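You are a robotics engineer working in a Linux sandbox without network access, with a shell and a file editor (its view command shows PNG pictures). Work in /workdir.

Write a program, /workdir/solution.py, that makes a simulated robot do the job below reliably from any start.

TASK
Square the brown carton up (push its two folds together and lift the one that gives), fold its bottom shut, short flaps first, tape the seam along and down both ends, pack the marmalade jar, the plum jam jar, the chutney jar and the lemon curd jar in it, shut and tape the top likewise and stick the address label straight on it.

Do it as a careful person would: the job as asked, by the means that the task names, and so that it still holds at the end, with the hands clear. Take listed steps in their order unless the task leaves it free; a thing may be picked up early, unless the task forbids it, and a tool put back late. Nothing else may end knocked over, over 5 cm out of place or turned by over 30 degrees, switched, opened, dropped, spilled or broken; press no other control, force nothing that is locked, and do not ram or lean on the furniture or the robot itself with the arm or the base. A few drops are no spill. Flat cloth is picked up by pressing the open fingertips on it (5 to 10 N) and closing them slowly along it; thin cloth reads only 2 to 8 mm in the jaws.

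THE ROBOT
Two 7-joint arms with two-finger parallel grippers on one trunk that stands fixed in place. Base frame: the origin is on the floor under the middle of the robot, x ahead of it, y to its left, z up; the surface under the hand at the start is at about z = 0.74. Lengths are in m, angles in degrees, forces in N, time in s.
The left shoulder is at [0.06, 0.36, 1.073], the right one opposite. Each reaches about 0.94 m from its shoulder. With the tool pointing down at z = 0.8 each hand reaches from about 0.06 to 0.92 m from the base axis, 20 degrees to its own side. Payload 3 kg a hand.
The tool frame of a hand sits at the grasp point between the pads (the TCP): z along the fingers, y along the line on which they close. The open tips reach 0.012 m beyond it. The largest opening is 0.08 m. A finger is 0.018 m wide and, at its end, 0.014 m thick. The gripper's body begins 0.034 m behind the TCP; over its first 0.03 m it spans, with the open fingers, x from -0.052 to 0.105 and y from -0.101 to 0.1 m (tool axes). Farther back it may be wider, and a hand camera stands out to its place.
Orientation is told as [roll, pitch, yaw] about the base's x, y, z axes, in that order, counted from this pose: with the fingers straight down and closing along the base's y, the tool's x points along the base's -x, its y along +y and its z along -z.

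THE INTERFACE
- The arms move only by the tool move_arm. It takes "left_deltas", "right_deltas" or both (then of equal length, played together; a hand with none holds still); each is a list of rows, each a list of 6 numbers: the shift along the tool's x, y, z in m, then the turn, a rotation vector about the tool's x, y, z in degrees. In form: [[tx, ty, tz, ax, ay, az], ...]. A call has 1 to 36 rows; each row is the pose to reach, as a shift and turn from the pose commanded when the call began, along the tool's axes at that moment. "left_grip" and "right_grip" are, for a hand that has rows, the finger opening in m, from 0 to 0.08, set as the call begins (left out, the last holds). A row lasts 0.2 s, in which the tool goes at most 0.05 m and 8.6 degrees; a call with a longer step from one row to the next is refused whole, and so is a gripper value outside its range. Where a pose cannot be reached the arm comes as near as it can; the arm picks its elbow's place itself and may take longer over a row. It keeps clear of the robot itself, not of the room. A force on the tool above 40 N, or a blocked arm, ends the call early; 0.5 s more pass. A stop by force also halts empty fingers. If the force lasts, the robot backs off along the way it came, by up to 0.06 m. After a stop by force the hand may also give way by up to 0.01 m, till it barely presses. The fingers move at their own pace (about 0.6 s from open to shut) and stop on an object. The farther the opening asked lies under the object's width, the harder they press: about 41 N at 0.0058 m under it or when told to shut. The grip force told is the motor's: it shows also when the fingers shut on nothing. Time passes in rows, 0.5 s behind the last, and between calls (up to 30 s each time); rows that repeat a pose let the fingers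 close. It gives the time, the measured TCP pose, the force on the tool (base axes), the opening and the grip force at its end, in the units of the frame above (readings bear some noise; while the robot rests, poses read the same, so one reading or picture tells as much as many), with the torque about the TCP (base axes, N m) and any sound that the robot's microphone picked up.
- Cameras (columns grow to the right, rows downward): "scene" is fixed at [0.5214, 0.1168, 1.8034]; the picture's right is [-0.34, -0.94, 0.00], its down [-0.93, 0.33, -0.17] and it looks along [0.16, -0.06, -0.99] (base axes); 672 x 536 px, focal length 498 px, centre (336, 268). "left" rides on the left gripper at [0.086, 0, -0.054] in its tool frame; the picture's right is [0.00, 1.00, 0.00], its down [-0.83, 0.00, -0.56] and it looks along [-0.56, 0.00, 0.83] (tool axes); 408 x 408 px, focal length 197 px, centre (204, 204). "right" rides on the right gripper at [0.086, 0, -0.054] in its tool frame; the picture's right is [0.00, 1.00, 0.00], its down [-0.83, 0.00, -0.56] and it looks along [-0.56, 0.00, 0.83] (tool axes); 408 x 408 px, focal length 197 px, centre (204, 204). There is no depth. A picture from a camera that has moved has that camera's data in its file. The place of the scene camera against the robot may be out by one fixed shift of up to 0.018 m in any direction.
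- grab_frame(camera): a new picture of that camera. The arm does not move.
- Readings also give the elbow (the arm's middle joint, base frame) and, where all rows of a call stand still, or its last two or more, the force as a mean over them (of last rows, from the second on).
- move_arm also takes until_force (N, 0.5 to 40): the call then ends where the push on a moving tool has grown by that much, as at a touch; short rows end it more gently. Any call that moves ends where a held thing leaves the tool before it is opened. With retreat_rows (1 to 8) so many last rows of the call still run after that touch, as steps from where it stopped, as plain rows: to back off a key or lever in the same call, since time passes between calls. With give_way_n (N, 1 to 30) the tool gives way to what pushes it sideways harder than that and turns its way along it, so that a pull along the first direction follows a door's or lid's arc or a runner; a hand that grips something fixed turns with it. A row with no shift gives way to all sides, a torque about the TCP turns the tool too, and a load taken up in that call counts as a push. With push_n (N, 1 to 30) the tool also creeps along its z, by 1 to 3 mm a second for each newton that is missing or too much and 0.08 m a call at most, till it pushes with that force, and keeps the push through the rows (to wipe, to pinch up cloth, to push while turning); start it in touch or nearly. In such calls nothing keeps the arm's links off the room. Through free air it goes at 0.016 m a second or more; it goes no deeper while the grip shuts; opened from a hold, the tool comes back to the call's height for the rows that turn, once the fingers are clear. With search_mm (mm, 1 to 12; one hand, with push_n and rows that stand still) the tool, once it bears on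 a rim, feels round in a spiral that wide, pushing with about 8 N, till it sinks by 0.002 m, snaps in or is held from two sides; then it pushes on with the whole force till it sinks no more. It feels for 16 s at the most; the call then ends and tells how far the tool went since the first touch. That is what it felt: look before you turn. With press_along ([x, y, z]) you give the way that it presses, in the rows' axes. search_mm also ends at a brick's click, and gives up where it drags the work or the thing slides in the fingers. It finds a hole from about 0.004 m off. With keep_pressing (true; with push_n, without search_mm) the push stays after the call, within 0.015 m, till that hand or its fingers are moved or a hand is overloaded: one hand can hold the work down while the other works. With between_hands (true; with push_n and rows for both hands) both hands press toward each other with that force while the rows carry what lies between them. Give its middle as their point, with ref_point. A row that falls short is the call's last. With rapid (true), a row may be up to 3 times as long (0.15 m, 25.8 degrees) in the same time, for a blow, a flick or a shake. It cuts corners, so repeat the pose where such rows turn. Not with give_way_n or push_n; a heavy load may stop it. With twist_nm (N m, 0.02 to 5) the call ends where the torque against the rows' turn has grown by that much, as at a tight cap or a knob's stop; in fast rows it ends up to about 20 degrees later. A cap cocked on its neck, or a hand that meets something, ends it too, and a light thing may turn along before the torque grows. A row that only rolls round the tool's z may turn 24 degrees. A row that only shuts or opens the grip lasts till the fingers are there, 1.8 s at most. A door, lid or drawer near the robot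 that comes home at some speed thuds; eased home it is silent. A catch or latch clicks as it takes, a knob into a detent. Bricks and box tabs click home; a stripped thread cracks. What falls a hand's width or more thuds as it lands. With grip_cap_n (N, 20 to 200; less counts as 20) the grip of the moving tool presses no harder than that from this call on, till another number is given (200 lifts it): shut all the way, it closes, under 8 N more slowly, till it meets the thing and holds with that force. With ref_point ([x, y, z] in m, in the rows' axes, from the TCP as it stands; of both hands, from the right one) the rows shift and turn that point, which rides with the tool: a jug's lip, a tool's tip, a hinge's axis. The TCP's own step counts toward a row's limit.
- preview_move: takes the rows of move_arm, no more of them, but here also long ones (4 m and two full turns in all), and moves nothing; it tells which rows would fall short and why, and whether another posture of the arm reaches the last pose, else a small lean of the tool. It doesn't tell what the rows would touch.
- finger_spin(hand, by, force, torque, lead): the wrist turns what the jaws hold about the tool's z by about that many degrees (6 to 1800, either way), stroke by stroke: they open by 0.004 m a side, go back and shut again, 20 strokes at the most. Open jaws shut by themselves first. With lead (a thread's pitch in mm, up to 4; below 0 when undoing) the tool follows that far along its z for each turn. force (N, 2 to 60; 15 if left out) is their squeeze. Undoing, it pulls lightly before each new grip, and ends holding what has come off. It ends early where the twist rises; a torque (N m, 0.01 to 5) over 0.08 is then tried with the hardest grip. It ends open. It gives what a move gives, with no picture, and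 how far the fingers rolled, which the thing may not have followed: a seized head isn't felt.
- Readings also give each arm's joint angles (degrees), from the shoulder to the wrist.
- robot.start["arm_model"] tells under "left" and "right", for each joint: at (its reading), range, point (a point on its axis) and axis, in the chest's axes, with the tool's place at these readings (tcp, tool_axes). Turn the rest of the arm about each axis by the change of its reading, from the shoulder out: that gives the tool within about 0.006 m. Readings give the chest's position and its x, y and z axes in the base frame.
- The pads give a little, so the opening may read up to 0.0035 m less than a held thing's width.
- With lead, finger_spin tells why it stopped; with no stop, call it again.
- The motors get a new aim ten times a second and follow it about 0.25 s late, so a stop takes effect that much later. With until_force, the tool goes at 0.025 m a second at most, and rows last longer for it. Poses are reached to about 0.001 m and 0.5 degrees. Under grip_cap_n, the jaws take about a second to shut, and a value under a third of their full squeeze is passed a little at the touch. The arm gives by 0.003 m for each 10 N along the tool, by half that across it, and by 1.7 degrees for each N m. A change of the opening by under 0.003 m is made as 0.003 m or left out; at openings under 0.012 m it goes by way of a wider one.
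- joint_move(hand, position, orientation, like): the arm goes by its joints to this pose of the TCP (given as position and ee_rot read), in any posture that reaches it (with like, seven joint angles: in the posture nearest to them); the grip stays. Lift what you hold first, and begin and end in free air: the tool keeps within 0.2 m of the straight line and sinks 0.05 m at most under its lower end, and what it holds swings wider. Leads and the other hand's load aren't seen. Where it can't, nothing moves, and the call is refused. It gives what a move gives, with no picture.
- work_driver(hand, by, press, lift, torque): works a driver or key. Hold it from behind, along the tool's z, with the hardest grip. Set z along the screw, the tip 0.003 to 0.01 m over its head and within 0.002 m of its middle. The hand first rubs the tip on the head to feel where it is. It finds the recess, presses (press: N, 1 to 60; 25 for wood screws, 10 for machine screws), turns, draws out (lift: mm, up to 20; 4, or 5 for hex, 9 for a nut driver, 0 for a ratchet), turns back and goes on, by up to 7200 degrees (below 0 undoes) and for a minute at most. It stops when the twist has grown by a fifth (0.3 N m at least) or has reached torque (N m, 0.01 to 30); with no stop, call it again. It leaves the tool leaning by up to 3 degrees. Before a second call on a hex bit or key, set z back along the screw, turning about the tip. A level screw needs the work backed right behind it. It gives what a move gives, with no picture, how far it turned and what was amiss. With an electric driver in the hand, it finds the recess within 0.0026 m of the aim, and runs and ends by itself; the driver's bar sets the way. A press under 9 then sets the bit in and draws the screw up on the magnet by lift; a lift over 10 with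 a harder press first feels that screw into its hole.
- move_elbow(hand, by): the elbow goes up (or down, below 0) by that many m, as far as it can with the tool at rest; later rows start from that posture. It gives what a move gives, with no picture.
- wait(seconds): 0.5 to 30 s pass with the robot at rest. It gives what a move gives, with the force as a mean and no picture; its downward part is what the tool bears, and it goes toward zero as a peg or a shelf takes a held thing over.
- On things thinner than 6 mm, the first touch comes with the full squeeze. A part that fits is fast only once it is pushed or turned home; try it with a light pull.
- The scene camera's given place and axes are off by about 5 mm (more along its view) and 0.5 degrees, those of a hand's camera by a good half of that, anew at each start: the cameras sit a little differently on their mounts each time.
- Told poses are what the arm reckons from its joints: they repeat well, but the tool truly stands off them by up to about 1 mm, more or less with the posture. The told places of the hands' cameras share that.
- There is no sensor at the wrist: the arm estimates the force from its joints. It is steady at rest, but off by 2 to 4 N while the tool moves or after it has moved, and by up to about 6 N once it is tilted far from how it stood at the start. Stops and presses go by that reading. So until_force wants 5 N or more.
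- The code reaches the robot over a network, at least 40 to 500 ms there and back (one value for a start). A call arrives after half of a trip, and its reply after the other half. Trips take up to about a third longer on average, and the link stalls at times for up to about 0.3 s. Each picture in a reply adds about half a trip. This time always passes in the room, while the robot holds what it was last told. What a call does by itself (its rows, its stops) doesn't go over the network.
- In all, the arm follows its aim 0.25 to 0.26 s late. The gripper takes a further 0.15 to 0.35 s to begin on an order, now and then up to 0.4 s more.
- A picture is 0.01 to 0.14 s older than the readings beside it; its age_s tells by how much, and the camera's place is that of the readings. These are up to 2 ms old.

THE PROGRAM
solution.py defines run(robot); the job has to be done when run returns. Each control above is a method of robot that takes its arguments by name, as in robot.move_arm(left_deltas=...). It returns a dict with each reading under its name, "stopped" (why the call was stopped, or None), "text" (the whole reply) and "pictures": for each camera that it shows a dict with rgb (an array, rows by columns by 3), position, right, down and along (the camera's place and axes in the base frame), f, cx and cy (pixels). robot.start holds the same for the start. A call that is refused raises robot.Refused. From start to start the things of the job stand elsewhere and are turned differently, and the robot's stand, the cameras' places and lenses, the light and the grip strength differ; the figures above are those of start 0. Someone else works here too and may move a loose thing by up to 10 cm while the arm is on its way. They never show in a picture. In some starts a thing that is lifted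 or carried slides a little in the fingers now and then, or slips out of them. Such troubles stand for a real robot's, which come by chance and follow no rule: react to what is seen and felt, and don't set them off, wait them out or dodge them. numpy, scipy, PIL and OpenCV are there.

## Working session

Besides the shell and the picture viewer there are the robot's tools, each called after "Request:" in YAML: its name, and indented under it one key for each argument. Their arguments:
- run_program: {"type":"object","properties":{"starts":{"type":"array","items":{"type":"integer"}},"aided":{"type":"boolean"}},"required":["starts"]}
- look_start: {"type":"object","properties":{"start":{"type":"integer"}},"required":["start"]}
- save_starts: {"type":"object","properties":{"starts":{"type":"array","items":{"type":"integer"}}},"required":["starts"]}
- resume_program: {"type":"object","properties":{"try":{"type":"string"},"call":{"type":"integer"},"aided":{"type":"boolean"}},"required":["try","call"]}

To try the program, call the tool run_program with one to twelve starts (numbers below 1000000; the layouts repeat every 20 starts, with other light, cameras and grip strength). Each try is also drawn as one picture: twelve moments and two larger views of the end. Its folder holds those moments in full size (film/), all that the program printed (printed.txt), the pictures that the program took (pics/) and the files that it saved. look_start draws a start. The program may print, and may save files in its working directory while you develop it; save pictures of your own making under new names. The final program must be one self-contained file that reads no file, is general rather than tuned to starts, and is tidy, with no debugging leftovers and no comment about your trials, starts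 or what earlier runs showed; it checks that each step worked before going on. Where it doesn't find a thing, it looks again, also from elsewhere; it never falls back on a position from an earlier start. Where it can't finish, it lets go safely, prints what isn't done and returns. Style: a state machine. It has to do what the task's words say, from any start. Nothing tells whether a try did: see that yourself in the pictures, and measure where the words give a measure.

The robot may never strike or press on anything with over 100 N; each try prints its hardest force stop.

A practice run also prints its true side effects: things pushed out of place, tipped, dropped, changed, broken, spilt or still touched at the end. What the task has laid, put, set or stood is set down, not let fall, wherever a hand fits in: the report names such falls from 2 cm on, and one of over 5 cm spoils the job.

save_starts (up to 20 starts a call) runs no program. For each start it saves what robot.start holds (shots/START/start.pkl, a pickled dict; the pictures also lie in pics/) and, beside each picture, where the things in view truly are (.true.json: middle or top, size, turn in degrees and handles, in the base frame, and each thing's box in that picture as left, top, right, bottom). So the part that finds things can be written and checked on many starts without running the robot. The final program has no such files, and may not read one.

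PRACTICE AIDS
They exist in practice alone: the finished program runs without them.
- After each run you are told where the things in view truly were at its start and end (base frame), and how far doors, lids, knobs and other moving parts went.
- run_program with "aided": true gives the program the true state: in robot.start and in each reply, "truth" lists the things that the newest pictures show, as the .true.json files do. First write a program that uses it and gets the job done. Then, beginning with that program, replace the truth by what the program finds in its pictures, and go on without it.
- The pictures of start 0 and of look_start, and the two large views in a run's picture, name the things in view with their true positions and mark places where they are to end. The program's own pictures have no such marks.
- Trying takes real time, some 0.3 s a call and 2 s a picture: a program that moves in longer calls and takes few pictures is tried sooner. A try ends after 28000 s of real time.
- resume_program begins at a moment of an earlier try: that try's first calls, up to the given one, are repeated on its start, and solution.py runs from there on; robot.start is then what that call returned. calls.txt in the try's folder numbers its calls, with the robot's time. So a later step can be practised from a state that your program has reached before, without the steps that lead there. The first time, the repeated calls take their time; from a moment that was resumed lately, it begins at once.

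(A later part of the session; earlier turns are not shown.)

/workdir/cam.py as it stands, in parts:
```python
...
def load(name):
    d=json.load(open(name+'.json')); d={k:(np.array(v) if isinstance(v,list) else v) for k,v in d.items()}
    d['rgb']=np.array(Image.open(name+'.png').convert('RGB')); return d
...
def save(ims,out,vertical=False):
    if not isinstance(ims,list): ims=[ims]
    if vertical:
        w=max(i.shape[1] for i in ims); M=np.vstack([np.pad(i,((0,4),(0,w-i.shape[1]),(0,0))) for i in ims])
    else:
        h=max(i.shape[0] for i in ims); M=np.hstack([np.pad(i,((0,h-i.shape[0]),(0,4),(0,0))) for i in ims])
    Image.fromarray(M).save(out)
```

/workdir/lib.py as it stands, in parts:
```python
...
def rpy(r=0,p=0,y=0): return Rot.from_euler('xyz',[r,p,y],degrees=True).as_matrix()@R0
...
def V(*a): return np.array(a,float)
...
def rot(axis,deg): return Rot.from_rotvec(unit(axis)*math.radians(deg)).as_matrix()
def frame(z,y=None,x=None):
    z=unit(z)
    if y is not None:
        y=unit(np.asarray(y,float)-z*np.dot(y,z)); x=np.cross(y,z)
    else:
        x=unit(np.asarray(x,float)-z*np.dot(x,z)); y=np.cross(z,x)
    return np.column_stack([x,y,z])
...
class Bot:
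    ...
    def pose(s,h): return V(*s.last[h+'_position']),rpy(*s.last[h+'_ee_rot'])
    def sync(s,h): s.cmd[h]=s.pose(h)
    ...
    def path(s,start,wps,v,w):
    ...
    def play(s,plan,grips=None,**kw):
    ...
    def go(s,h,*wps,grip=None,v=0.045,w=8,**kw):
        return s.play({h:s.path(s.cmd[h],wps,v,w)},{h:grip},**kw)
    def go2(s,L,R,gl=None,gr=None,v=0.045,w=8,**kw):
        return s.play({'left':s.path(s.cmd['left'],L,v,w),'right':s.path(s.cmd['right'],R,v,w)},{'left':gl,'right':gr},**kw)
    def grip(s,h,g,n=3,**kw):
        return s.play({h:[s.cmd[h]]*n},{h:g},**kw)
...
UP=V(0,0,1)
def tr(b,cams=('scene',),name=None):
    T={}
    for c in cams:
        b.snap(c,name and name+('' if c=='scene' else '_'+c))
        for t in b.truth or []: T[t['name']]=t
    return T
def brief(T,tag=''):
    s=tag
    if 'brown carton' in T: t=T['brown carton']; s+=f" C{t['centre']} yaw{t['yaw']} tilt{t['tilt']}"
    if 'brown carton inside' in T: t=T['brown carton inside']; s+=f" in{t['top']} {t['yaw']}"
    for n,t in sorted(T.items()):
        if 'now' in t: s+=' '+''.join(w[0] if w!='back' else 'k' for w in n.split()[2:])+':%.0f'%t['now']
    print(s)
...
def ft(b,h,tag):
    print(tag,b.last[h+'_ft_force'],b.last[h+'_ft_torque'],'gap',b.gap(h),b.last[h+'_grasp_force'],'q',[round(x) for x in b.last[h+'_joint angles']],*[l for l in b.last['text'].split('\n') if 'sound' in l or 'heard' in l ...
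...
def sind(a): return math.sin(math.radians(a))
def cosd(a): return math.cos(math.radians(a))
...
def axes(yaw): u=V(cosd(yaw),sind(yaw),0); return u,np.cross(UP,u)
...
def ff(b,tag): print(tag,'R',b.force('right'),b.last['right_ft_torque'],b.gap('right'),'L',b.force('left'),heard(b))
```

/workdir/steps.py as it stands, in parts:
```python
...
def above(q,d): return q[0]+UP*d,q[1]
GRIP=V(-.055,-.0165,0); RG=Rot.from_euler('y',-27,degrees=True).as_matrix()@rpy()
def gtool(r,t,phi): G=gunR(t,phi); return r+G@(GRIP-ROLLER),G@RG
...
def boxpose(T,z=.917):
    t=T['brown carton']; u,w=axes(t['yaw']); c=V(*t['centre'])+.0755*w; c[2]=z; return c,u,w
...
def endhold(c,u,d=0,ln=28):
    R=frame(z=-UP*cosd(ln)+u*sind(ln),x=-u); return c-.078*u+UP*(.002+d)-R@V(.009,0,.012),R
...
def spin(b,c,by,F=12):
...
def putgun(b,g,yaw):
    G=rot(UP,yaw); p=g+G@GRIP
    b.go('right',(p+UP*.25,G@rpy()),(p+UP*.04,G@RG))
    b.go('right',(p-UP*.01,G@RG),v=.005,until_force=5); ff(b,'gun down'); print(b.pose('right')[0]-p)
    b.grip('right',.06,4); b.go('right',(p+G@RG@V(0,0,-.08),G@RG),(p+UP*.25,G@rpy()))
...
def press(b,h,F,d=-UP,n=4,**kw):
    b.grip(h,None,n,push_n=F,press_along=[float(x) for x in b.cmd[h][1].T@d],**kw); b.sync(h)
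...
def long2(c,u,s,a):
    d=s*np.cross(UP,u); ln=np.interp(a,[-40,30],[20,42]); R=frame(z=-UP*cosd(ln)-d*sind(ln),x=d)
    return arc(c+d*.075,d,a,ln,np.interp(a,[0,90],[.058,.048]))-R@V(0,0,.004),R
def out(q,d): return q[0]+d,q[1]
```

Request:
resume_program:
  try: "044_start5"
  call: 213
  aided: true

```text
start 5: the program ran to its end; ended at 415 s after 21 calls; force stops 0; side effects: none; picture: runs/045_start5/film.png
truly, at the start (base frame, m): brown carton middle [0.498, -0.186, 0.742], turned -77.0 degrees; marmalade jar middle [0.458, 0.146, 0.771], turned -103.0 degrees; brown carton inside top [0.454, -0.196, 0.818], turned -77.0 degrees; plum jam jar middle [0.456, 0.064, 0.771], turned -94.0 degrees; chutney jar middle [0.54, 0.145, 0.771], turned -85.0 degrees; lemon curd jar middle [0.538, 0.063, 0.771], turned -76.0 degrees; address label middle [0.644, 0.118, 0.815], turned -87.0 degrees; brown carton back top flap middle [0.617, -0.312, 0.751], turned to 0.0 degrees (shut 90.0, open 0.0); carton leaflet middle [0.861, -0.288, 0.873], turned -82.0 degrees; brown carton right top flap middle [0.62, -0.343, 0.744], turned to -0.0 degrees (shut 90.0, open 0.0); brown carton back wall middle [0.531, -0.332, 0.751], turned to 178.0 degrees (shut 90.0, open 0.0); label feeder middle [0.67, 0.12, 0.777], turned -87.0 degrees; brown carton front top flap middle [0.584, -0.166, 0.742], turned to 0.0 degrees (shut 90.0, open 0.0); brown carton right wall middle [0.538, -0.362, 0.744], turned to 2.0 degrees (shut 90.0, open 0.0); brown carton left top flap middle [0.574, -0.138, 0.748], turned to 0.0 degrees (shut 90.0, open 0.0); brown carton left wall middle [0.491, -0.156, 0.748], turned to 2.0 degrees (shut 90.0, open 0.0)
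truly, at the end (base frame, m): brown carton middle [0.402, -0.184, 0.792], turned 58.0 degrees; marmalade jar middle [0.456, -0.176, 0.774], turned -109.0 degrees; brown carton inside top [0.467, -0.225, 0.748], turned 58.0 degrees; plum jam jar middle [0.429, -0.224, 0.773], turned -92.0 degrees; chutney jar middle [0.506, -0.22, 0.773], turned -84.0 degrees; lemon curd jar middle [0.478, -0.272, 0.774], turned -77.0 degrees; address label middle [0.644, 0.118, 0.815], turned -87.0 degrees; brown carton back top flap middle [0.52, -0.256, 0.878], turned to 24.0 degrees (shut 90.0, open 0.0); brown carton front top flap middle [0.415, -0.192, 0.878], turned to 23.7 degrees (shut 90.0, open 0.0); brown carton right top flap middle [0.505, -0.166, 0.842], turned to 84.9 degrees (shut 90.0, open 0.0); brown carton left top flap middle [0.43, -0.282, 0.843], turned to 84.9 degrees (shut 90.0, open 0.0); brown carton back wall middle [0.533, -0.265, 0.792], turned to 90.9 degrees (shut 90.0, open 0.0); brown carton right wall middle [0.525, -0.134, 0.792], turned to 89.1 degrees (shut 90.0, open 0.0); brown carton left wall middle [0.41, -0.315, 0.792], turned to 89.1 degrees (shut 90.0, open 0.0); brown carton back bottom flap middle [0.501, -0.244, 0.742], turned to 90.1 degrees (shut 90.0, open 0.0); brown carton front bottom flap middle [0.434, -0.205, 0.742], turned to 90.1 degrees (shut 90.0, open 0.0)
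truly, parts that move: brown carton back top flap turns from 90 (shut) to 0 (open) degrees: 0 at the start, -72.9 to 90.3 on the way, 24 at the end; brown carton right top flap turns from 90 (shut) to 0 (open) degrees: -0 at the start, -136.8 to 117 on the way, 84.9 at the end; brown carton back wall turns from 90 (shut) to 0 (open) degrees: 178 at the start, 90.9 to 178 on the way, 90.9 at the end; brown carton front top flap turns from 90 (shut) to 0 (open) degrees: 0 at the start, -72.1 to 90.3 on the way, 23.7 at the end; brown carton right wall turns from 90 (shut) to 0 (open) degrees: 2 at the start, 2 to 89.1 on the way, 89.1 at the end; brown carton left top flap turns from 90 (shut) to 0 (open) degrees: 0 at the start, -138.3 to 118.6 on the way, 84.9 at the end; brown carton left wall turns from 90 (shut) to 0 (open) degrees: 2 at the start, 2 to 89.1 on the way, 89.1 at the end; brown carton back bottom flap turns from 90 (shut) to 0 (open) degrees: 90.3 at the start, 90.1 to 90.3 on the way, 90.1 at the end
short l 388.6 [0.526, -0.134, 0.817] F [-1.7, -3.1, 3.5] g 0.08
short r 388.6 [0.412, -0.315, 0.817] F [-2.2, 1.6, 10.9] g 0.08
 C[0.402, -0.184, 0.792] yaw57.0 tilt90 in[0.467, -0.226, 0.748] 57.0 kbf:90 kw:93 fbf:90 lbf:90 ltf:118 lw:87 rbf:90 rtf:117 rw:87
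rest l 390.7 [0.532, -0.124, 0.936] F [-0.9, -1.2, -0.2] g 0.0798
rest r 390.7 [0.405, -0.323, 0.935] F [-1.4, 0.0, 0.3] g 0.08
 C[0.402, -0.184, 0.792] yaw57.0 tilt90 in[0.467, -0.226, 0.748] 57.0 ktf:-69 kw:93 ftf:-69 lbf:90 ltf:52 lw:87 rbf:90 rtf:51 rw:87
hold l 398.5 [0.328, -0.134, 0.853] F [0.3, -1.2, -0.5] g 0.0
hold r 398.5 [0.508, -0.25, 0.827] F [-0.9, -0.8, 6.4] g 0.08
 C[0.403, -0.185, 0.792] yaw58.0 tilt90 in[0.468, -0.226, 0.748] 58.0 kbf:90 ktf:-73 kw:93 fbf:90 ftf:-69 lbf:90 ltf:118 rbf:90 rtf:115
L0 l 401.0 [0.393, -0.177, 0.905] F [-2.7, -0.2, -0.9] g 0.0
L0 r 401.0 [0.508, -0.249, 0.827] F [0.4, 0.2, 4.8] g 0.08
 C[0.403, -0.185, 0.792] yaw57.0 tilt90 in[0.468, -0.226, 0.748] 57.0 kbf:90 ktf:-73 kw:93 fbf:90 ftf:3 lbf:90 ltf:119 rbf:90 rtf:116
L45 l 403.8 [0.428, -0.198, 0.892] F [-3.2, 0.3, -0.4] g 0.0
L45 r 403.8 [0.508, -0.249, 0.827] F [0.5, 0.1, 4.4] g 0.08
 C[0.403, -0.185, 0.792] yaw57.0 tilt90 in[0.468, -0.226, 0.748] 57.0 kbf:90 ktf:-73 kw:93 fbf:90 ftf:44 lbf:90 ltf:119 rbf:90 rtf:116
left l 407.2 [0.427, -0.198, 0.892] F [-2.4, -0.7, 0.8] g 0.0
left r 407.2 [0.61, -0.315, 0.851] F [-2.6, -0.3, 0.6] g 0.0
 C[0.403, -0.185, 0.792] yaw57.0 tilt90 in[0.468, -0.226, 0.748] 57.0 ktf:-69 kw:93 fbf:90 ftf:44 lbf:90 ltf:89 lw:87 rtf:84 rw:87
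R40 l 410.6 [0.427, -0.198, 0.892] F [-2.8, -0.1, -1.5] g 0.0
R40 r 410.6 [0.513, -0.252, 0.894] F [-0.5, -3.5, 2.2] g 0.0
 C[0.402, -0.184, 0.792] yaw58.0 tilt90 in[0.467, -0.225, 0.748] 58.0 kbf:90 ktf:40 kw:91 fbf:90 ftf:45 ltf:87 lw:89 rtf:87 rw:89
92 l 412.9 [0.442, -0.208, 0.859] F [-4.0, 2.0, 6.4] g 0.0
92 r 412.9 [0.496, -0.241, 0.859] F [1.1, -4.9, 14.6] g 0.0
 C[0.402, -0.184, 0.792] yaw58.0 tilt90 in[0.467, -0.225, 0.748] 58.0 kbf:90 ktf:90 kw:91 fbf:90 ftf:90 ltf:90 lw:89 rtf:90 rw:89
end l 415.0 [0.419, -0.192, 0.969] F [-1.4, -0.9, -1.9] g 0.0
end r 415.0 [0.519, -0.256, 0.968] F [-1.9, -0.9, -0.5] g 0.0
 C[0.402, -0.184, 0.792] yaw58.0 tilt90 in[0.467, -0.225, 0.748] 58.0 kbf:90 ktf:24 kw:91 fbf:90 ftf:24 ltf:85 lw:89 rtf:85 rw:89
```

```bash
cd /workdir; head -c 900 runs/045_start5/printed.txt
```

```text
short l 388.6 [0.526, -0.134, 0.817] F [-1.7, -3.1, 3.5] g 0.08
short r 388.6 [0.412, -0.315, 0.817] F [-2.2, 1.6, 10.9] g 0.08
 C[0.402, -0.184, 0.792] yaw57.0 tilt90 in[0.467, -0.226, 0.748] 57.0 kbf:90 kw:93 fbf:90 lbf:90 ltf:118 lw:87 rbf:90 rtf:117 rw:87
rest l 390.7 [0.532, -0.124, 0.936] F [-0.9, -1.2, -0.2] g 0.0798
rest r 390.7 [0.405, -0.323, 0.935] F [-1.4, 0.0, 0.3] g 0.08
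 C[0.402, -0.184, 0.792] yaw57.0 tilt90 in[0.467, -0.226, 0.748] 57.0 ktf:-69 kw:93 ftf:-69 lbf:90 ltf:52 lw:87 rbf:90 rtf:51 rw:87
hold l 398.5 [0.328, -0.134, 0.853] F [0.3, -1.2, -0.5] g 0.0
hold r 398.5 [0.508, -0.25, 0.827] F [-0.9, -0.8, 6.4] g 0.08
 C[0.403, -0.185, 0.792] yaw58.0 tilt90 in[0.468, -0.226, 0.748] 58.0 kbf:90 ktf:-73 kw:93 fbf:90 ftf:-69 lbf:90 ltf:118 rbf:90 rtf:115
L0 l 401.0 [0.393, -0.177, 0.905] F [-2.7, -0.2, -0.9] g 0.0
L0 r 401.0 [0.508, -0.249, 0.827] F [0.4, 0.2, 4.8] g 0.08
```

```bash
cd /workdir
tail -6 runs/045_start5/calls.txt | tr '\n' ';'; python3 -c "
from cam import *
from lib import *
p=load('runs/044_start5/j-11_left'); a=np.array(Image.fromarray(p['rgb'][215:380,180:408]).rotate(180).resize((684,495),Image.BICUBIC))
p=load('shots/6/pics/000_scene'); b=np.array(Image.fromarray(p['rgb'][0:260,180:560]).resize((722,495),Image.BICUBIC))
save([a,b],'v/a.png')"
```

```text
229 410.6 s move_arm;230 410.6 s grab_frame;231 412.9 s move_arm;232 412.9 s grab_frame;233 415.0 s move_arm;234 415.1 s grab_frame;
```

View /workdir/v/a.png

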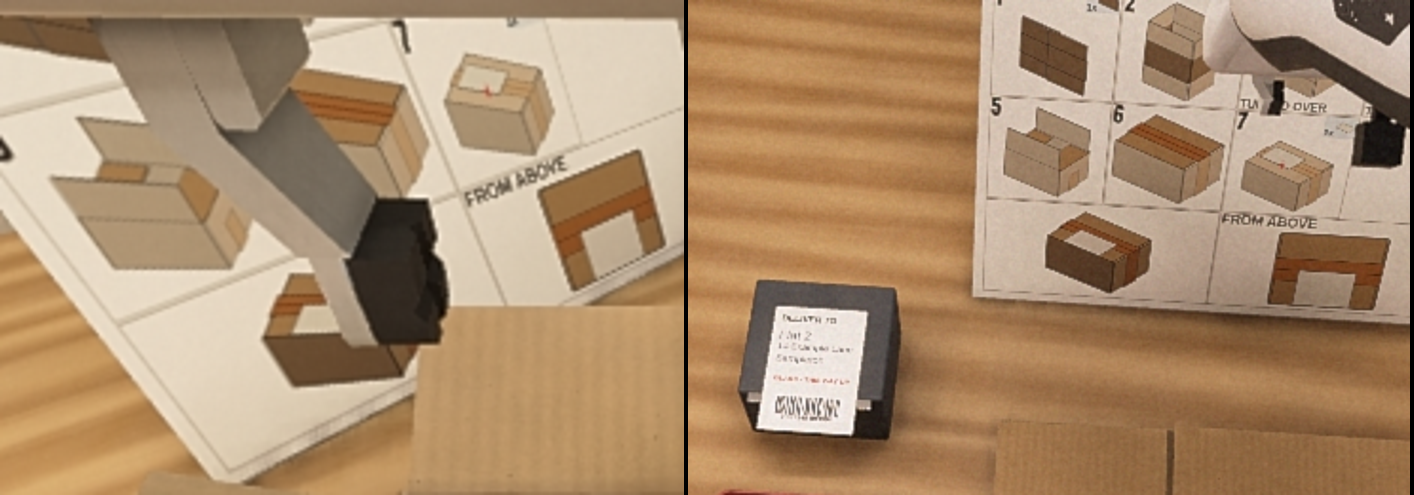

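```bash
cd /workdir; cat >> steps.py <<'E'
def along(b,h,d): return [float(x) for x in b.cmd[h][1].T@d]
def handover(b,c,u):
    w=np.cross(UP,u); Lq=long2(c,u,-1,85); Rq=out(long2(c,u,1,90),u*.065); E=endhold(c,u,.008)
    b.go2([out(Lq,-u*.05),out(E,-w*.022)],[Rq],v=.012,w=7)
    b.go('left',E,E,grip=.05,v=.008); b.go('left',endhold(c,u,.001),v=.004)
    press(b,'left',18,keep_pressing=True)
    b.go('right',above(Rq,.03),out(Rq,UP*.12+u*.12),(V(.55,-.5,1.06),rpy(0,0,60)),(V(.52,-.53,1.06),rpy()))
def getgun(b,g,yaw):
    G=rot(UP,yaw); p=g+G@GRIP
    b.go('right',(p+UP*.1,G@rpy()),(p,G@rpy()),grip=.06); b.grip('right',0,5)
    b.go('right',(p+UP*.12,None),v=.02); b.go('right',(p+UP*.3,None))
def halftape2(b,c,u):
    def P(a,z,f): return gtool(c+a*u+UP*z,u,f)
    def stroke(poses,d,F):
        b.play({'right':[b.cmd['right']]*5+b.path(b.cmd['right'],poses,.008,5)},push_n=F,press_along=along(b,'right',d)); b.sync('right')
    b.go('right',P(.1,.07,55),P(0.003,.05,55),P(0.003,.022,55))
    stroke([P(.096,.022,55)],-UP,7); ff(b,'top'); print(b.pose('right')[0]-P(.096,0,55)[0])
    b.go('right',P(.105,.03,50),P(.132,.02,25),P(.132,-.001,12),P(.127,-.001,12),v=.012,w=6)
    stroke([P(.127,-.052,12)],-u,7); ff(b,'leg'); print((b.pose('right')[0]-P(0,0,12)[0])@u)
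    b.go('right',P(.14,-.052,12),P(.22,-.02,35),P(.28,.06,55),v=.025,w=6); ff(b,'off')
def getlabel(b,e,yaw,t=50):
    d=V(cosd(yaw),sind(yaw),0); R=frame(z=d*sind(t)-UP*cosd(t),x=np.cross(UP,d)); z=R[:,2]
    p=e+d*.017+UP*.001-.012*z
    b.go('left',(p-.06*z+UP*.1,frame(z=d*.4-UP,x=np.cross(UP,d))),(p-.05*z,R),grip=.04); b.go('left',(p,R),v=.012); tr(b,('left',),'l0')
    b.grip('left',0,4); ft(b,'left','pinch'); tr(b,('left',),'l1')
    b.go('left',(p-.03*z+UP*.02,R),v=.008); ft(b,'left','peel'); tr(b,('left',),'l2')
    b.go('left',(p-.08*z+UP*.12,R),v=.02); ft(b,'left','up'); print(tr(b,('left','scene'),'l3').get('address label'))
E
cat > solution.py <<'E'
import sys
sys.path.insert(0,'/workdir')
from steps import *
def run(robot):
    b=Bot(robot); c=V(.4675,-.2245,.843); u,w=axes(-122)
    handover(b,c,u); ff(b,'hold'); brief(tr(b,name='hold'))
    getgun(b,V(.541,-.527,.769),3); halftape2(b,c,u)
    spin(b,c,205,14); T=tr(b); brief(T)
    c,u,w=boxpose(T,.843); c=c-.151*w*(np.linalg.norm((c-V(.467,-.225,0))[:2])>.06); u=u*np.sign(-u[1]); print(c,u)
    if u[1]>-.8: return
    b.go('left',endhold(c,u,.06),endhold(c,u,.01),grip=.05); b.go('left',endhold(c,u,.001),v=.004); press(b,'left',18,keep_pressing=True)
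    halftape2(b,c,u)
    b.go('left',above(b.cmd['left'],.1),(V(.45,0.05,1.06),rpy(0,0,-60)))
    putgun(b,V(.54,-.528,.769),3); brief(tr(b,('scene',),'put'))
    getlabel(b,V(.644,.118,.815)-.057*V(cosd(3),sind(3),0),3)
E
```

```text
(no output)
```

Request:
resume_program:
  try: "045_start5"
  call: 232
  aided: true

```text
start 5: the program crashed; ended at 491 s after 27 calls; force stops 1, the hardest at 84 N; side effects: parcel gun is still touched; parcel back top is still touched; picture: runs/046_start5/film.png
truly, at the start (base frame, m): brown carton middle [0.498, -0.186, 0.742], turned -77.0 degrees; marmalade jar middle [0.458, 0.146, 0.771], turned -103.0 degrees; brown carton inside top [0.454, -0.196, 0.818], turned -77.0 degrees; plum jam jar middle [0.456, 0.064, 0.771], turned -94.0 degrees; chutney jar middle [0.54, 0.145, 0.771], turned -85.0 degrees; lemon curd jar middle [0.538, 0.063, 0.771], turned -76.0 degrees; address label middle [0.644, 0.118, 0.815], turned -87.0 degrees; brown carton back top flap middle [0.617, -0.312, 0.751], turned to 0.0 degrees (shut 90.0, open 0.0); carton leaflet middle [0.861, -0.288, 0.873], turned -82.0 degrees; brown carton right top flap middle [0.62, -0.343, 0.744], turned to -0.0 degrees (shut 90.0, open 0.0); brown carton back wall middle [0.531, -0.332, 0.751], turned to 178.0 degrees (shut 90.0, open 0.0); label feeder middle [0.67, 0.12, 0.777], turned -87.0 degrees; brown carton front top flap middle [0.584, -0.166, 0.742], turned to 0.0 degrees (shut 90.0, open 0.0); brown carton right wall middle [0.538, -0.362, 0.744], turned to 2.0 degrees (shut 90.0, open 0.0); brown carton left top flap middle [0.574, -0.138, 0.748], turned to 0.0 degrees (shut 90.0, open 0.0); brown carton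 left wall middle [0.491, -0.156, 0.748], turned to 2.0 degrees (shut 90.0, open 0.0)
truly, at the end (base frame, m): brown carton middle [0.392, -0.455, 0.793], turned 90.0 degrees; marmalade jar middle [0.435, -0.413, 0.775], turned -78.0 degrees; plum jam jar middle [0.433, -0.461, 0.771], turned -62.0 degrees; chutney jar middle [0.504, -0.433, 0.773], turned -54.0 degrees; lemon curd jar middle [0.507, -0.489, 0.774], turned -44.0 degrees; address label middle [0.644, 0.118, 0.815], turned -87.0 degrees; brown carton right top flap middle [0.47, -0.385, 0.845], turned to 81.9 degrees (shut 90.0, open 0.0); red tape gun middle [0.434, -0.671, 0.976], turned 116.0 degrees; brown carton right wall middle [0.469, -0.347, 0.793], turned to 89.1 degrees (shut 90.0, open 0.0); brown carton back top flap middle [0.537, -0.453, 0.88], turned to 14.6 degrees (shut 90.0, open 0.0); brown carton front top flap middle [0.409, -0.455, 0.879], turned to 24.5 degrees (shut 90.0, open 0.0); brown carton right bottom flap middle [0.469, -0.385, 0.746], turned to 89.7 degrees (shut 90.0, open 0.0); brown carton back wall middle [0.546, -0.453, 0.792], turned to 90.8 degrees (shut 90.0, open 0.0); brown carton left top flap middle [0.469, -0.523, 0.843], turned to 84.9 degrees (shut 90.0, open 0.0); brown carton back bottom flap middle [0.507, -0.453, 0.742], turned to 90.0 degrees (shut 90.0, open 0.0); brown carton front bottom flap middle [0.43, -0.455, 0.742], turned to 90.0 degrees (shut 90.0, open 0.0)
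truly, parts that move: brown carton back top flap turns from 90 (shut) to 0 (open) degrees: 0 at the start, -72.9 to 90.3 on the way, 14.6 at the end; brown carton right top flap turns from 90 (shut) to 0 (open) degrees: -0 at the start, -69.8 to 117 on the way, 81.9 at the end; brown carton back wall turns from 90 (shut) to 0 (open) degrees: 178 at the start, 90.8 to 178 on the way, 90.8 at the end; brown carton front top flap turns from 90 (shut) to 0 (open) degrees: 0 at the start, -69 to 90.3 on the way, 24.5 at the end; brown carton right wall turns from 90 (shut) to 0 (open) degrees: 2 at the start, 2 to 89.1 on the way, 89.1 at the end; brown carton left top flap turns from 90 (shut) to 0 (open) degrees: 0 at the start, -70.6 to 118.6 on the way, 84.9 at the end; brown carton left wall turns from 90 (shut) to 0 (open) degrees: 2 at the start, 2 to 89.1 on the way, 89.1 at the end; brown carton right bottom flap turns from 90 (shut) to 0 (open) degrees: 89.8 at the start, 89.7 to 89.8 on the way, 89.7 at the end
  off left 0.0153 0.9
hold R [-0.1  0.1 -0.1] [-0.02, 0.19, -0.13] 0.0 L [-4.7  0.5 18.2] 
 C[0.38, -0.215, 0.792] yaw49.0 tilt90 in[0.438, -0.266, 0.748] 49.0 kbf:90 ktf:35 kw:91 fbf:90 ftf:29 lbf:90 ltf:86 rbf:90 rtf:86 rw:89
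top R [-0.6 -1.1  4.8] [0.66, -0.8, -0.23] 0.0221 L [-2.2  1.3 17.1] 
[-0.00079159  0.00016565  0.01051224]
leg R [-4.1 -2.9  4.3] [1.21, -1.31, -0.26] 0.029 L [-3.3  1.2 18.5] 
0.12896199907623862
off R [-2.9 -2.3 -4.8] [-0.11, -0.23, -0.54] 0.0221 L [-3.8  2.3 18.4] 
  off left 0.088 1.6
  off left 0.1027 0.4
 C[0.397, -0.444, 0.792] yaw88.0 tilt90 in[0.473, -0.447, 0.748] 88.0 kbf:90 ktf:28 kw:91 fbf:90 ftf:29 rbf:90 rtf:86 rw:89
[ 0.47245401 -0.44663491  0.843     ] [-0.0348995  -0.99939083 -0.        ]
STOP stopped in row 16 (left hand): the force on the tool passed its limit 
  off left 0.0268 3.8
  off left 0.027 2.6
top R [-5.   0.1 -2.3] [-0.14, 0.47, 0.04] 0.0221 L [-3.9  5.4 17.7] 
[-0.0018179   0.00077728  0.00811224]
  SHORT right row 12 (row 12: the arm is stretched; short by 0.009 m and 2.0 degrees)
  off right 0.0789 17.3
Traceback (most recent call last):
  File "solution.py", line 12, in run
    halftape2(b,c,u)
    ~~~~~~~~~^^^^^^^
  File "/workdir/steps.py", line 193, in halftape2
    b.go('right',P(.105,.03,50),P(.132,.02,25),P(.132,-.001,12),P(.127,-.001,12),v=.012,w=6)
    ~~~~^^^^^^^^^^^^^^^^^^^^^^^^^^^^^^^^^^^^^^^^^^^^^^^^^^^^^^^^^^^^^^^^^^^^^^^^^^^^^^^^^^^^
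  File "/workdir/lib.py", line 65, in go
    return s.play({h:s.path(s.cmd[h],wps,v,w)},{h:grip},**kw)
           ~~~~~~^^^^^^^^^^^^^^^^^^^^^^^^^^^^^^^^^^^^^^^^^^^^
  File "/workdir/lib.py", line 62, in play
    raise RuntimeError('short')
RuntimeError: short
```

```bash
cd /workdir; head -c 700 runs/046_start5/printed.txt
```

```text
  off left 0.0153 0.9
hold R [-0.1  0.1 -0.1] [-0.02, 0.19, -0.13] 0.0 L [-4.7  0.5 18.2] 
 C[0.38, -0.215, 0.792] yaw49.0 tilt90 in[0.438, -0.266, 0.748] 49.0 kbf:90 ktf:35 kw:91 fbf:90 ftf:29 lbf:90 ltf:86 rbf:90 rtf:86 rw:89
top R [-0.6 -1.1  4.8] [0.66, -0.8, -0.23] 0.0221 L [-2.2  1.3 17.1] 
[-0.00079159  0.00016565  0.01051224]
leg R [-4.1 -2.9  4.3] [1.21, -1.31, -0.26] 0.029 L [-3.3  1.2 18.5] 
0.12896199907623862
off R [-2.9 -2.3 -4.8] [-0.11, -0.23, -0.54] 0.0221 L [-3.8  2.3 18.4] 
  off left 0.088 1.6
  off left 0.1027 0.4
 C[0.397, -0.444, 0.792] yaw88.0 tilt90 in[0.473, -0.447, 0.748] 88.0 kbf:90 ktf:28 kw:91 fbf:90 ftf:29 rbf:90 rtf:86 rw:89
[ 0.47245401 -0.44663491  0.843    
```

```bash
cd /workdir; ls; cat lib.py
```

```text
__pycache__
cam.py
col.py
exp_pinch.py
kin.py
lib.py
maps.py
mont.py
pics
runs
shots
solution.py
start0
steps.py
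t1.py
v
import numpy as np, math, json
from scipy.spatial.transform import Rotation as Rot, Slerp
from PIL import Image
R0=np.diag([-1.,1.,-1.])
def rpy(r=0,p=0,y=0): return Rot.from_euler('xyz',[r,p,y],degrees=True).as_matrix()@R0
def to_rpy(R): return Rot.from_matrix(R@R0.T).as_euler('xyz',degrees=True)
def V(*a): return np.array(a,float)
def unit(v): v=np.asarray(v,float); return v/np.linalg.norm(v)
def rot(axis,deg): return Rot.from_rotvec(unit(axis)*math.radians(deg)).as_matrix()
def frame(z,y=None,x=None):
    z=unit(z)
    if y is not None:
        y=unit(np.asarray(y,float)-z*np.dot(y,z)); x=np.cross(y,z)
    else:
        x=unit(np.asarray(x,float)-z*np.dot(x,z)); y=np.cross(z,x)
    return np.column_stack([x,y,z])
def ang(Ra,Rb): return math.degrees(Rot.from_matrix(Ra.T@Rb).magnitude())
class Bot:
    def __init__(s,robot):
        s.r=robot; s.last=robot.start; s.cmd={}; s.n=0
        for h in('left','right'): s.sync(h)
    def pose(s,h): return V(*s.last[h+'_position']),rpy(*s.last[h+'_ee_rot'])
    def sync(s,h): s.cmd[h]=s.pose(h)
    def force(s,h): return V(*s.last[h+'_ft_force'])
    def gap(s,h): return s.last[h+'_finger_gap']
    def path(s,start,wps,v,w):
        out=[];p0,Ra=start
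        for p1,Rb in wps:
            p1=np.asarray(p1,float)
            if Rb is None: Rb=Ra
            n=max(1,math.ceil(np.linalg.norm(p1-p0)/v-1e-6),math.ceil(ang(Ra,Rb)/w-1e-6))
            rv=Rot.from_matrix(Ra.T@Rb).as_rotvec()
            for i in range(1,n+1):
                out.append((p0+(p1-p0)*i/n,Ra@Rot.from_rotvec(rv*i/n).as_matrix()))
            p0,Ra=p1,Rb
        return out
    def rows(s,h,poses):
        p0,Ra=s.cmd[h]
        return [[float(x) for x in list(Ra.T@(p-p0))+list(Rot.from_matrix(Ra.T@R).as_rotvec(degrees=True))] for p,R in poses]
    def play(s,plan,grips=None,**kw):
        n=max(len(v) for v in plan.values()); bad=False
        plan={h:v+[v[-1]]*(n-len(v)) for h,v in plan.items()}
        for i in range(0,n,36):
            a={h+'_deltas':s.rows(h,v[i:i+36]) for h,v in plan.items()}
            if grips and i==0:
                for h,g in grips.items():
                    if g is not None: a[h+'_grip']=g
            s.last=s.r.move_arm(**a,**kw)
            if s.last['stopped']:
                print('STOP',s.last['stopped'][:70])
                for h in s.cmd: s.sync(h)
                return s.last
            for h,v in plan.items():
                s.cmd[h]=v[i:i+36][-1]
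                short=[x for k,x in s.last.items() if k.startswith(h+' hand out of reach')]
                if short: print('  SHORT',h,short[0])
                p,R=s.pose(h); e=np.linalg.norm(p-s.cmd[h][0]); a=ang(R,s.cmd[h][1])
                if e>0.015 or a>3: print('  off',h,round(e,4),round(a,1))
                if short and (e>0.003 or a>1): bad=True
            if bad:
                for h in plan: s.sync(h)
                raise RuntimeError('short')
        return s.last
    def go(s,h,*wps,grip=None,v=0.045,w=8,**kw):
        return s.play({h:s.path(s.cmd[h],wps,v,w)},{h:grip},**kw)
    def go2(s,L,R,gl=None,gr=None,v=0.045,w=8,**kw):
        return s.play({'left':s.path(s.cmd['left'],L,v,w),'right':s.path(s.cmd['right'],R,v,w)},{'left':gl,'right':gr},**kw)
    def grip(s,h,g,n=3,**kw):
        return s.play({h:[s.cmd[h]]*n},{h:g},**kw)
    def jm(s,h,p,R,**kw):
        s.last=s.r.joint_move(hand=h,position=[float(x) for x in p],orientation=[float(x) for x in to_rpy(R)],**kw); s.sync(h); return s.last
    def snap(s,cam,name=None):
        r=s.r.grab_frame(camera=cam); pic=r['pictures'][cam]
        s.truth=r.get('truth')
        if name:
            Image.fromarray(np.asarray(pic['rgb'],np.uint8)).save(name+'.png')
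            json.dump({k:np.asarray(v).tolist() for k,v in pic.items() if k!='rgb'},open(name+'.json','w'))
        return pic
    def show(s,tag='',which='lr',q=False):
        l=s.last
        for h in('left','right'):
            if h[0] in which: print(tag,h[0],l['t'],[round(x,3) for x in l[h+'_position']],'F',l[h+'_ft_force'],'g',l[h+'_finger_gap'],*(['q',[round(x) for x in l[h+'_joint angles']]] if q else []))
CAM=V(0.086,0,-0.054); CAMDIR=unit([-0.56,0,0.83])
def look_pose(target,dist,R):
    return np.asarray(target,float)-R@CAMDIR*dist-R@CAM,R
UP=V(0,0,1)
def tr(b,cams=('scene',),name=None):
    T={}
    for c in cams:
        b.snap(c,name and name+('' if c=='scene' else '_'+c))
        for t in b.truth or []: T[t['name']]=t
    return T
def brief(T,tag=''):
    s=tag
    if 'brown carton' in T: t=T['brown carton']; s+=f" C{t['centre']} yaw{t['yaw']} tilt{t['tilt']}"
    if 'brown carton inside' in T: t=T['brown carton inside']; s+=f" in{t['top']} {t['yaw']}"
    for n,t in sorted(T.items()):
        if 'now' in t: s+=' '+''.join(w[0] if w!='back' else 'k' for w in n.split()[2:])+':%.0f'%t['now']
    print(s)
def carton0(T):
    t=T['brown carton inside']; a=math.radians(t['yaw']); u=V(math.cos(a),math.sin(a),0); w=np.cross(UP,u)
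    o=V(*t['top'])+0.045*w; o[2]=0.74
    return o,u,w
def gunR(t,phi):
    t=unit(t); f=math.radians(phi); gx=-(math.cos(f)*t+math.sin(f)*UP); gy=-math.sin(f)*t+math.cos(f)*UP
    return np.column_stack([gx,gy,np.cross(gx,gy)])
ROLLER=V(0.142,-0.05,0)
def ft(b,h,tag):
    print(tag,b.last[h+'_ft_force'],b.last[h+'_ft_torque'],'gap',b.gap(h),b.last[h+'_grasp_force'],'q',[round(x) for x in b.last[h+'_joint angles']],*[l for l in b.last['text'].split('\n') if 'sound' in l or 'heard' in l])
def gun(T,tag=''):
    t=T.get('red tape gun'); print(tag,{k:v for k,v in (t or {}).items() if k not in('name','size','box')},[t for n,t in T.items() if 'tape' in n and 'gun' not in n])
def sind(a): return math.sin(math.radians(a))
def cosd(a): return math.cos(math.radians(a))
def wall(T):
    for n,s in(('left wall',0),('right wall',0),('back wall',1)):
        if 'brown carton '+n in T: v=T['brown carton '+n]['now']; return 180-v if s else v
import pickle
def truth0(n): return {t['name']:t for t in json.load(open('/workdir/shots/%d/pics/000_scene.true.json'%n))['things']}

def axes(yaw): u=V(cosd(yaw),sind(yaw),0); return u,np.cross(UP,u)
def flatpose(T):
    t=T['brown carton']; return V(t['centre'][0],t['centre'][1],.74),t['yaw']
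def heard(b): return ' '.join(l for l in b.last['text'].split('\n') if 'heard' in l)
def ff(b,tag): print(tag,'R',b.force('right'),b.last['right_ft_torque'],b.gap('right'),'L',b.force('left'),heard(b))
```

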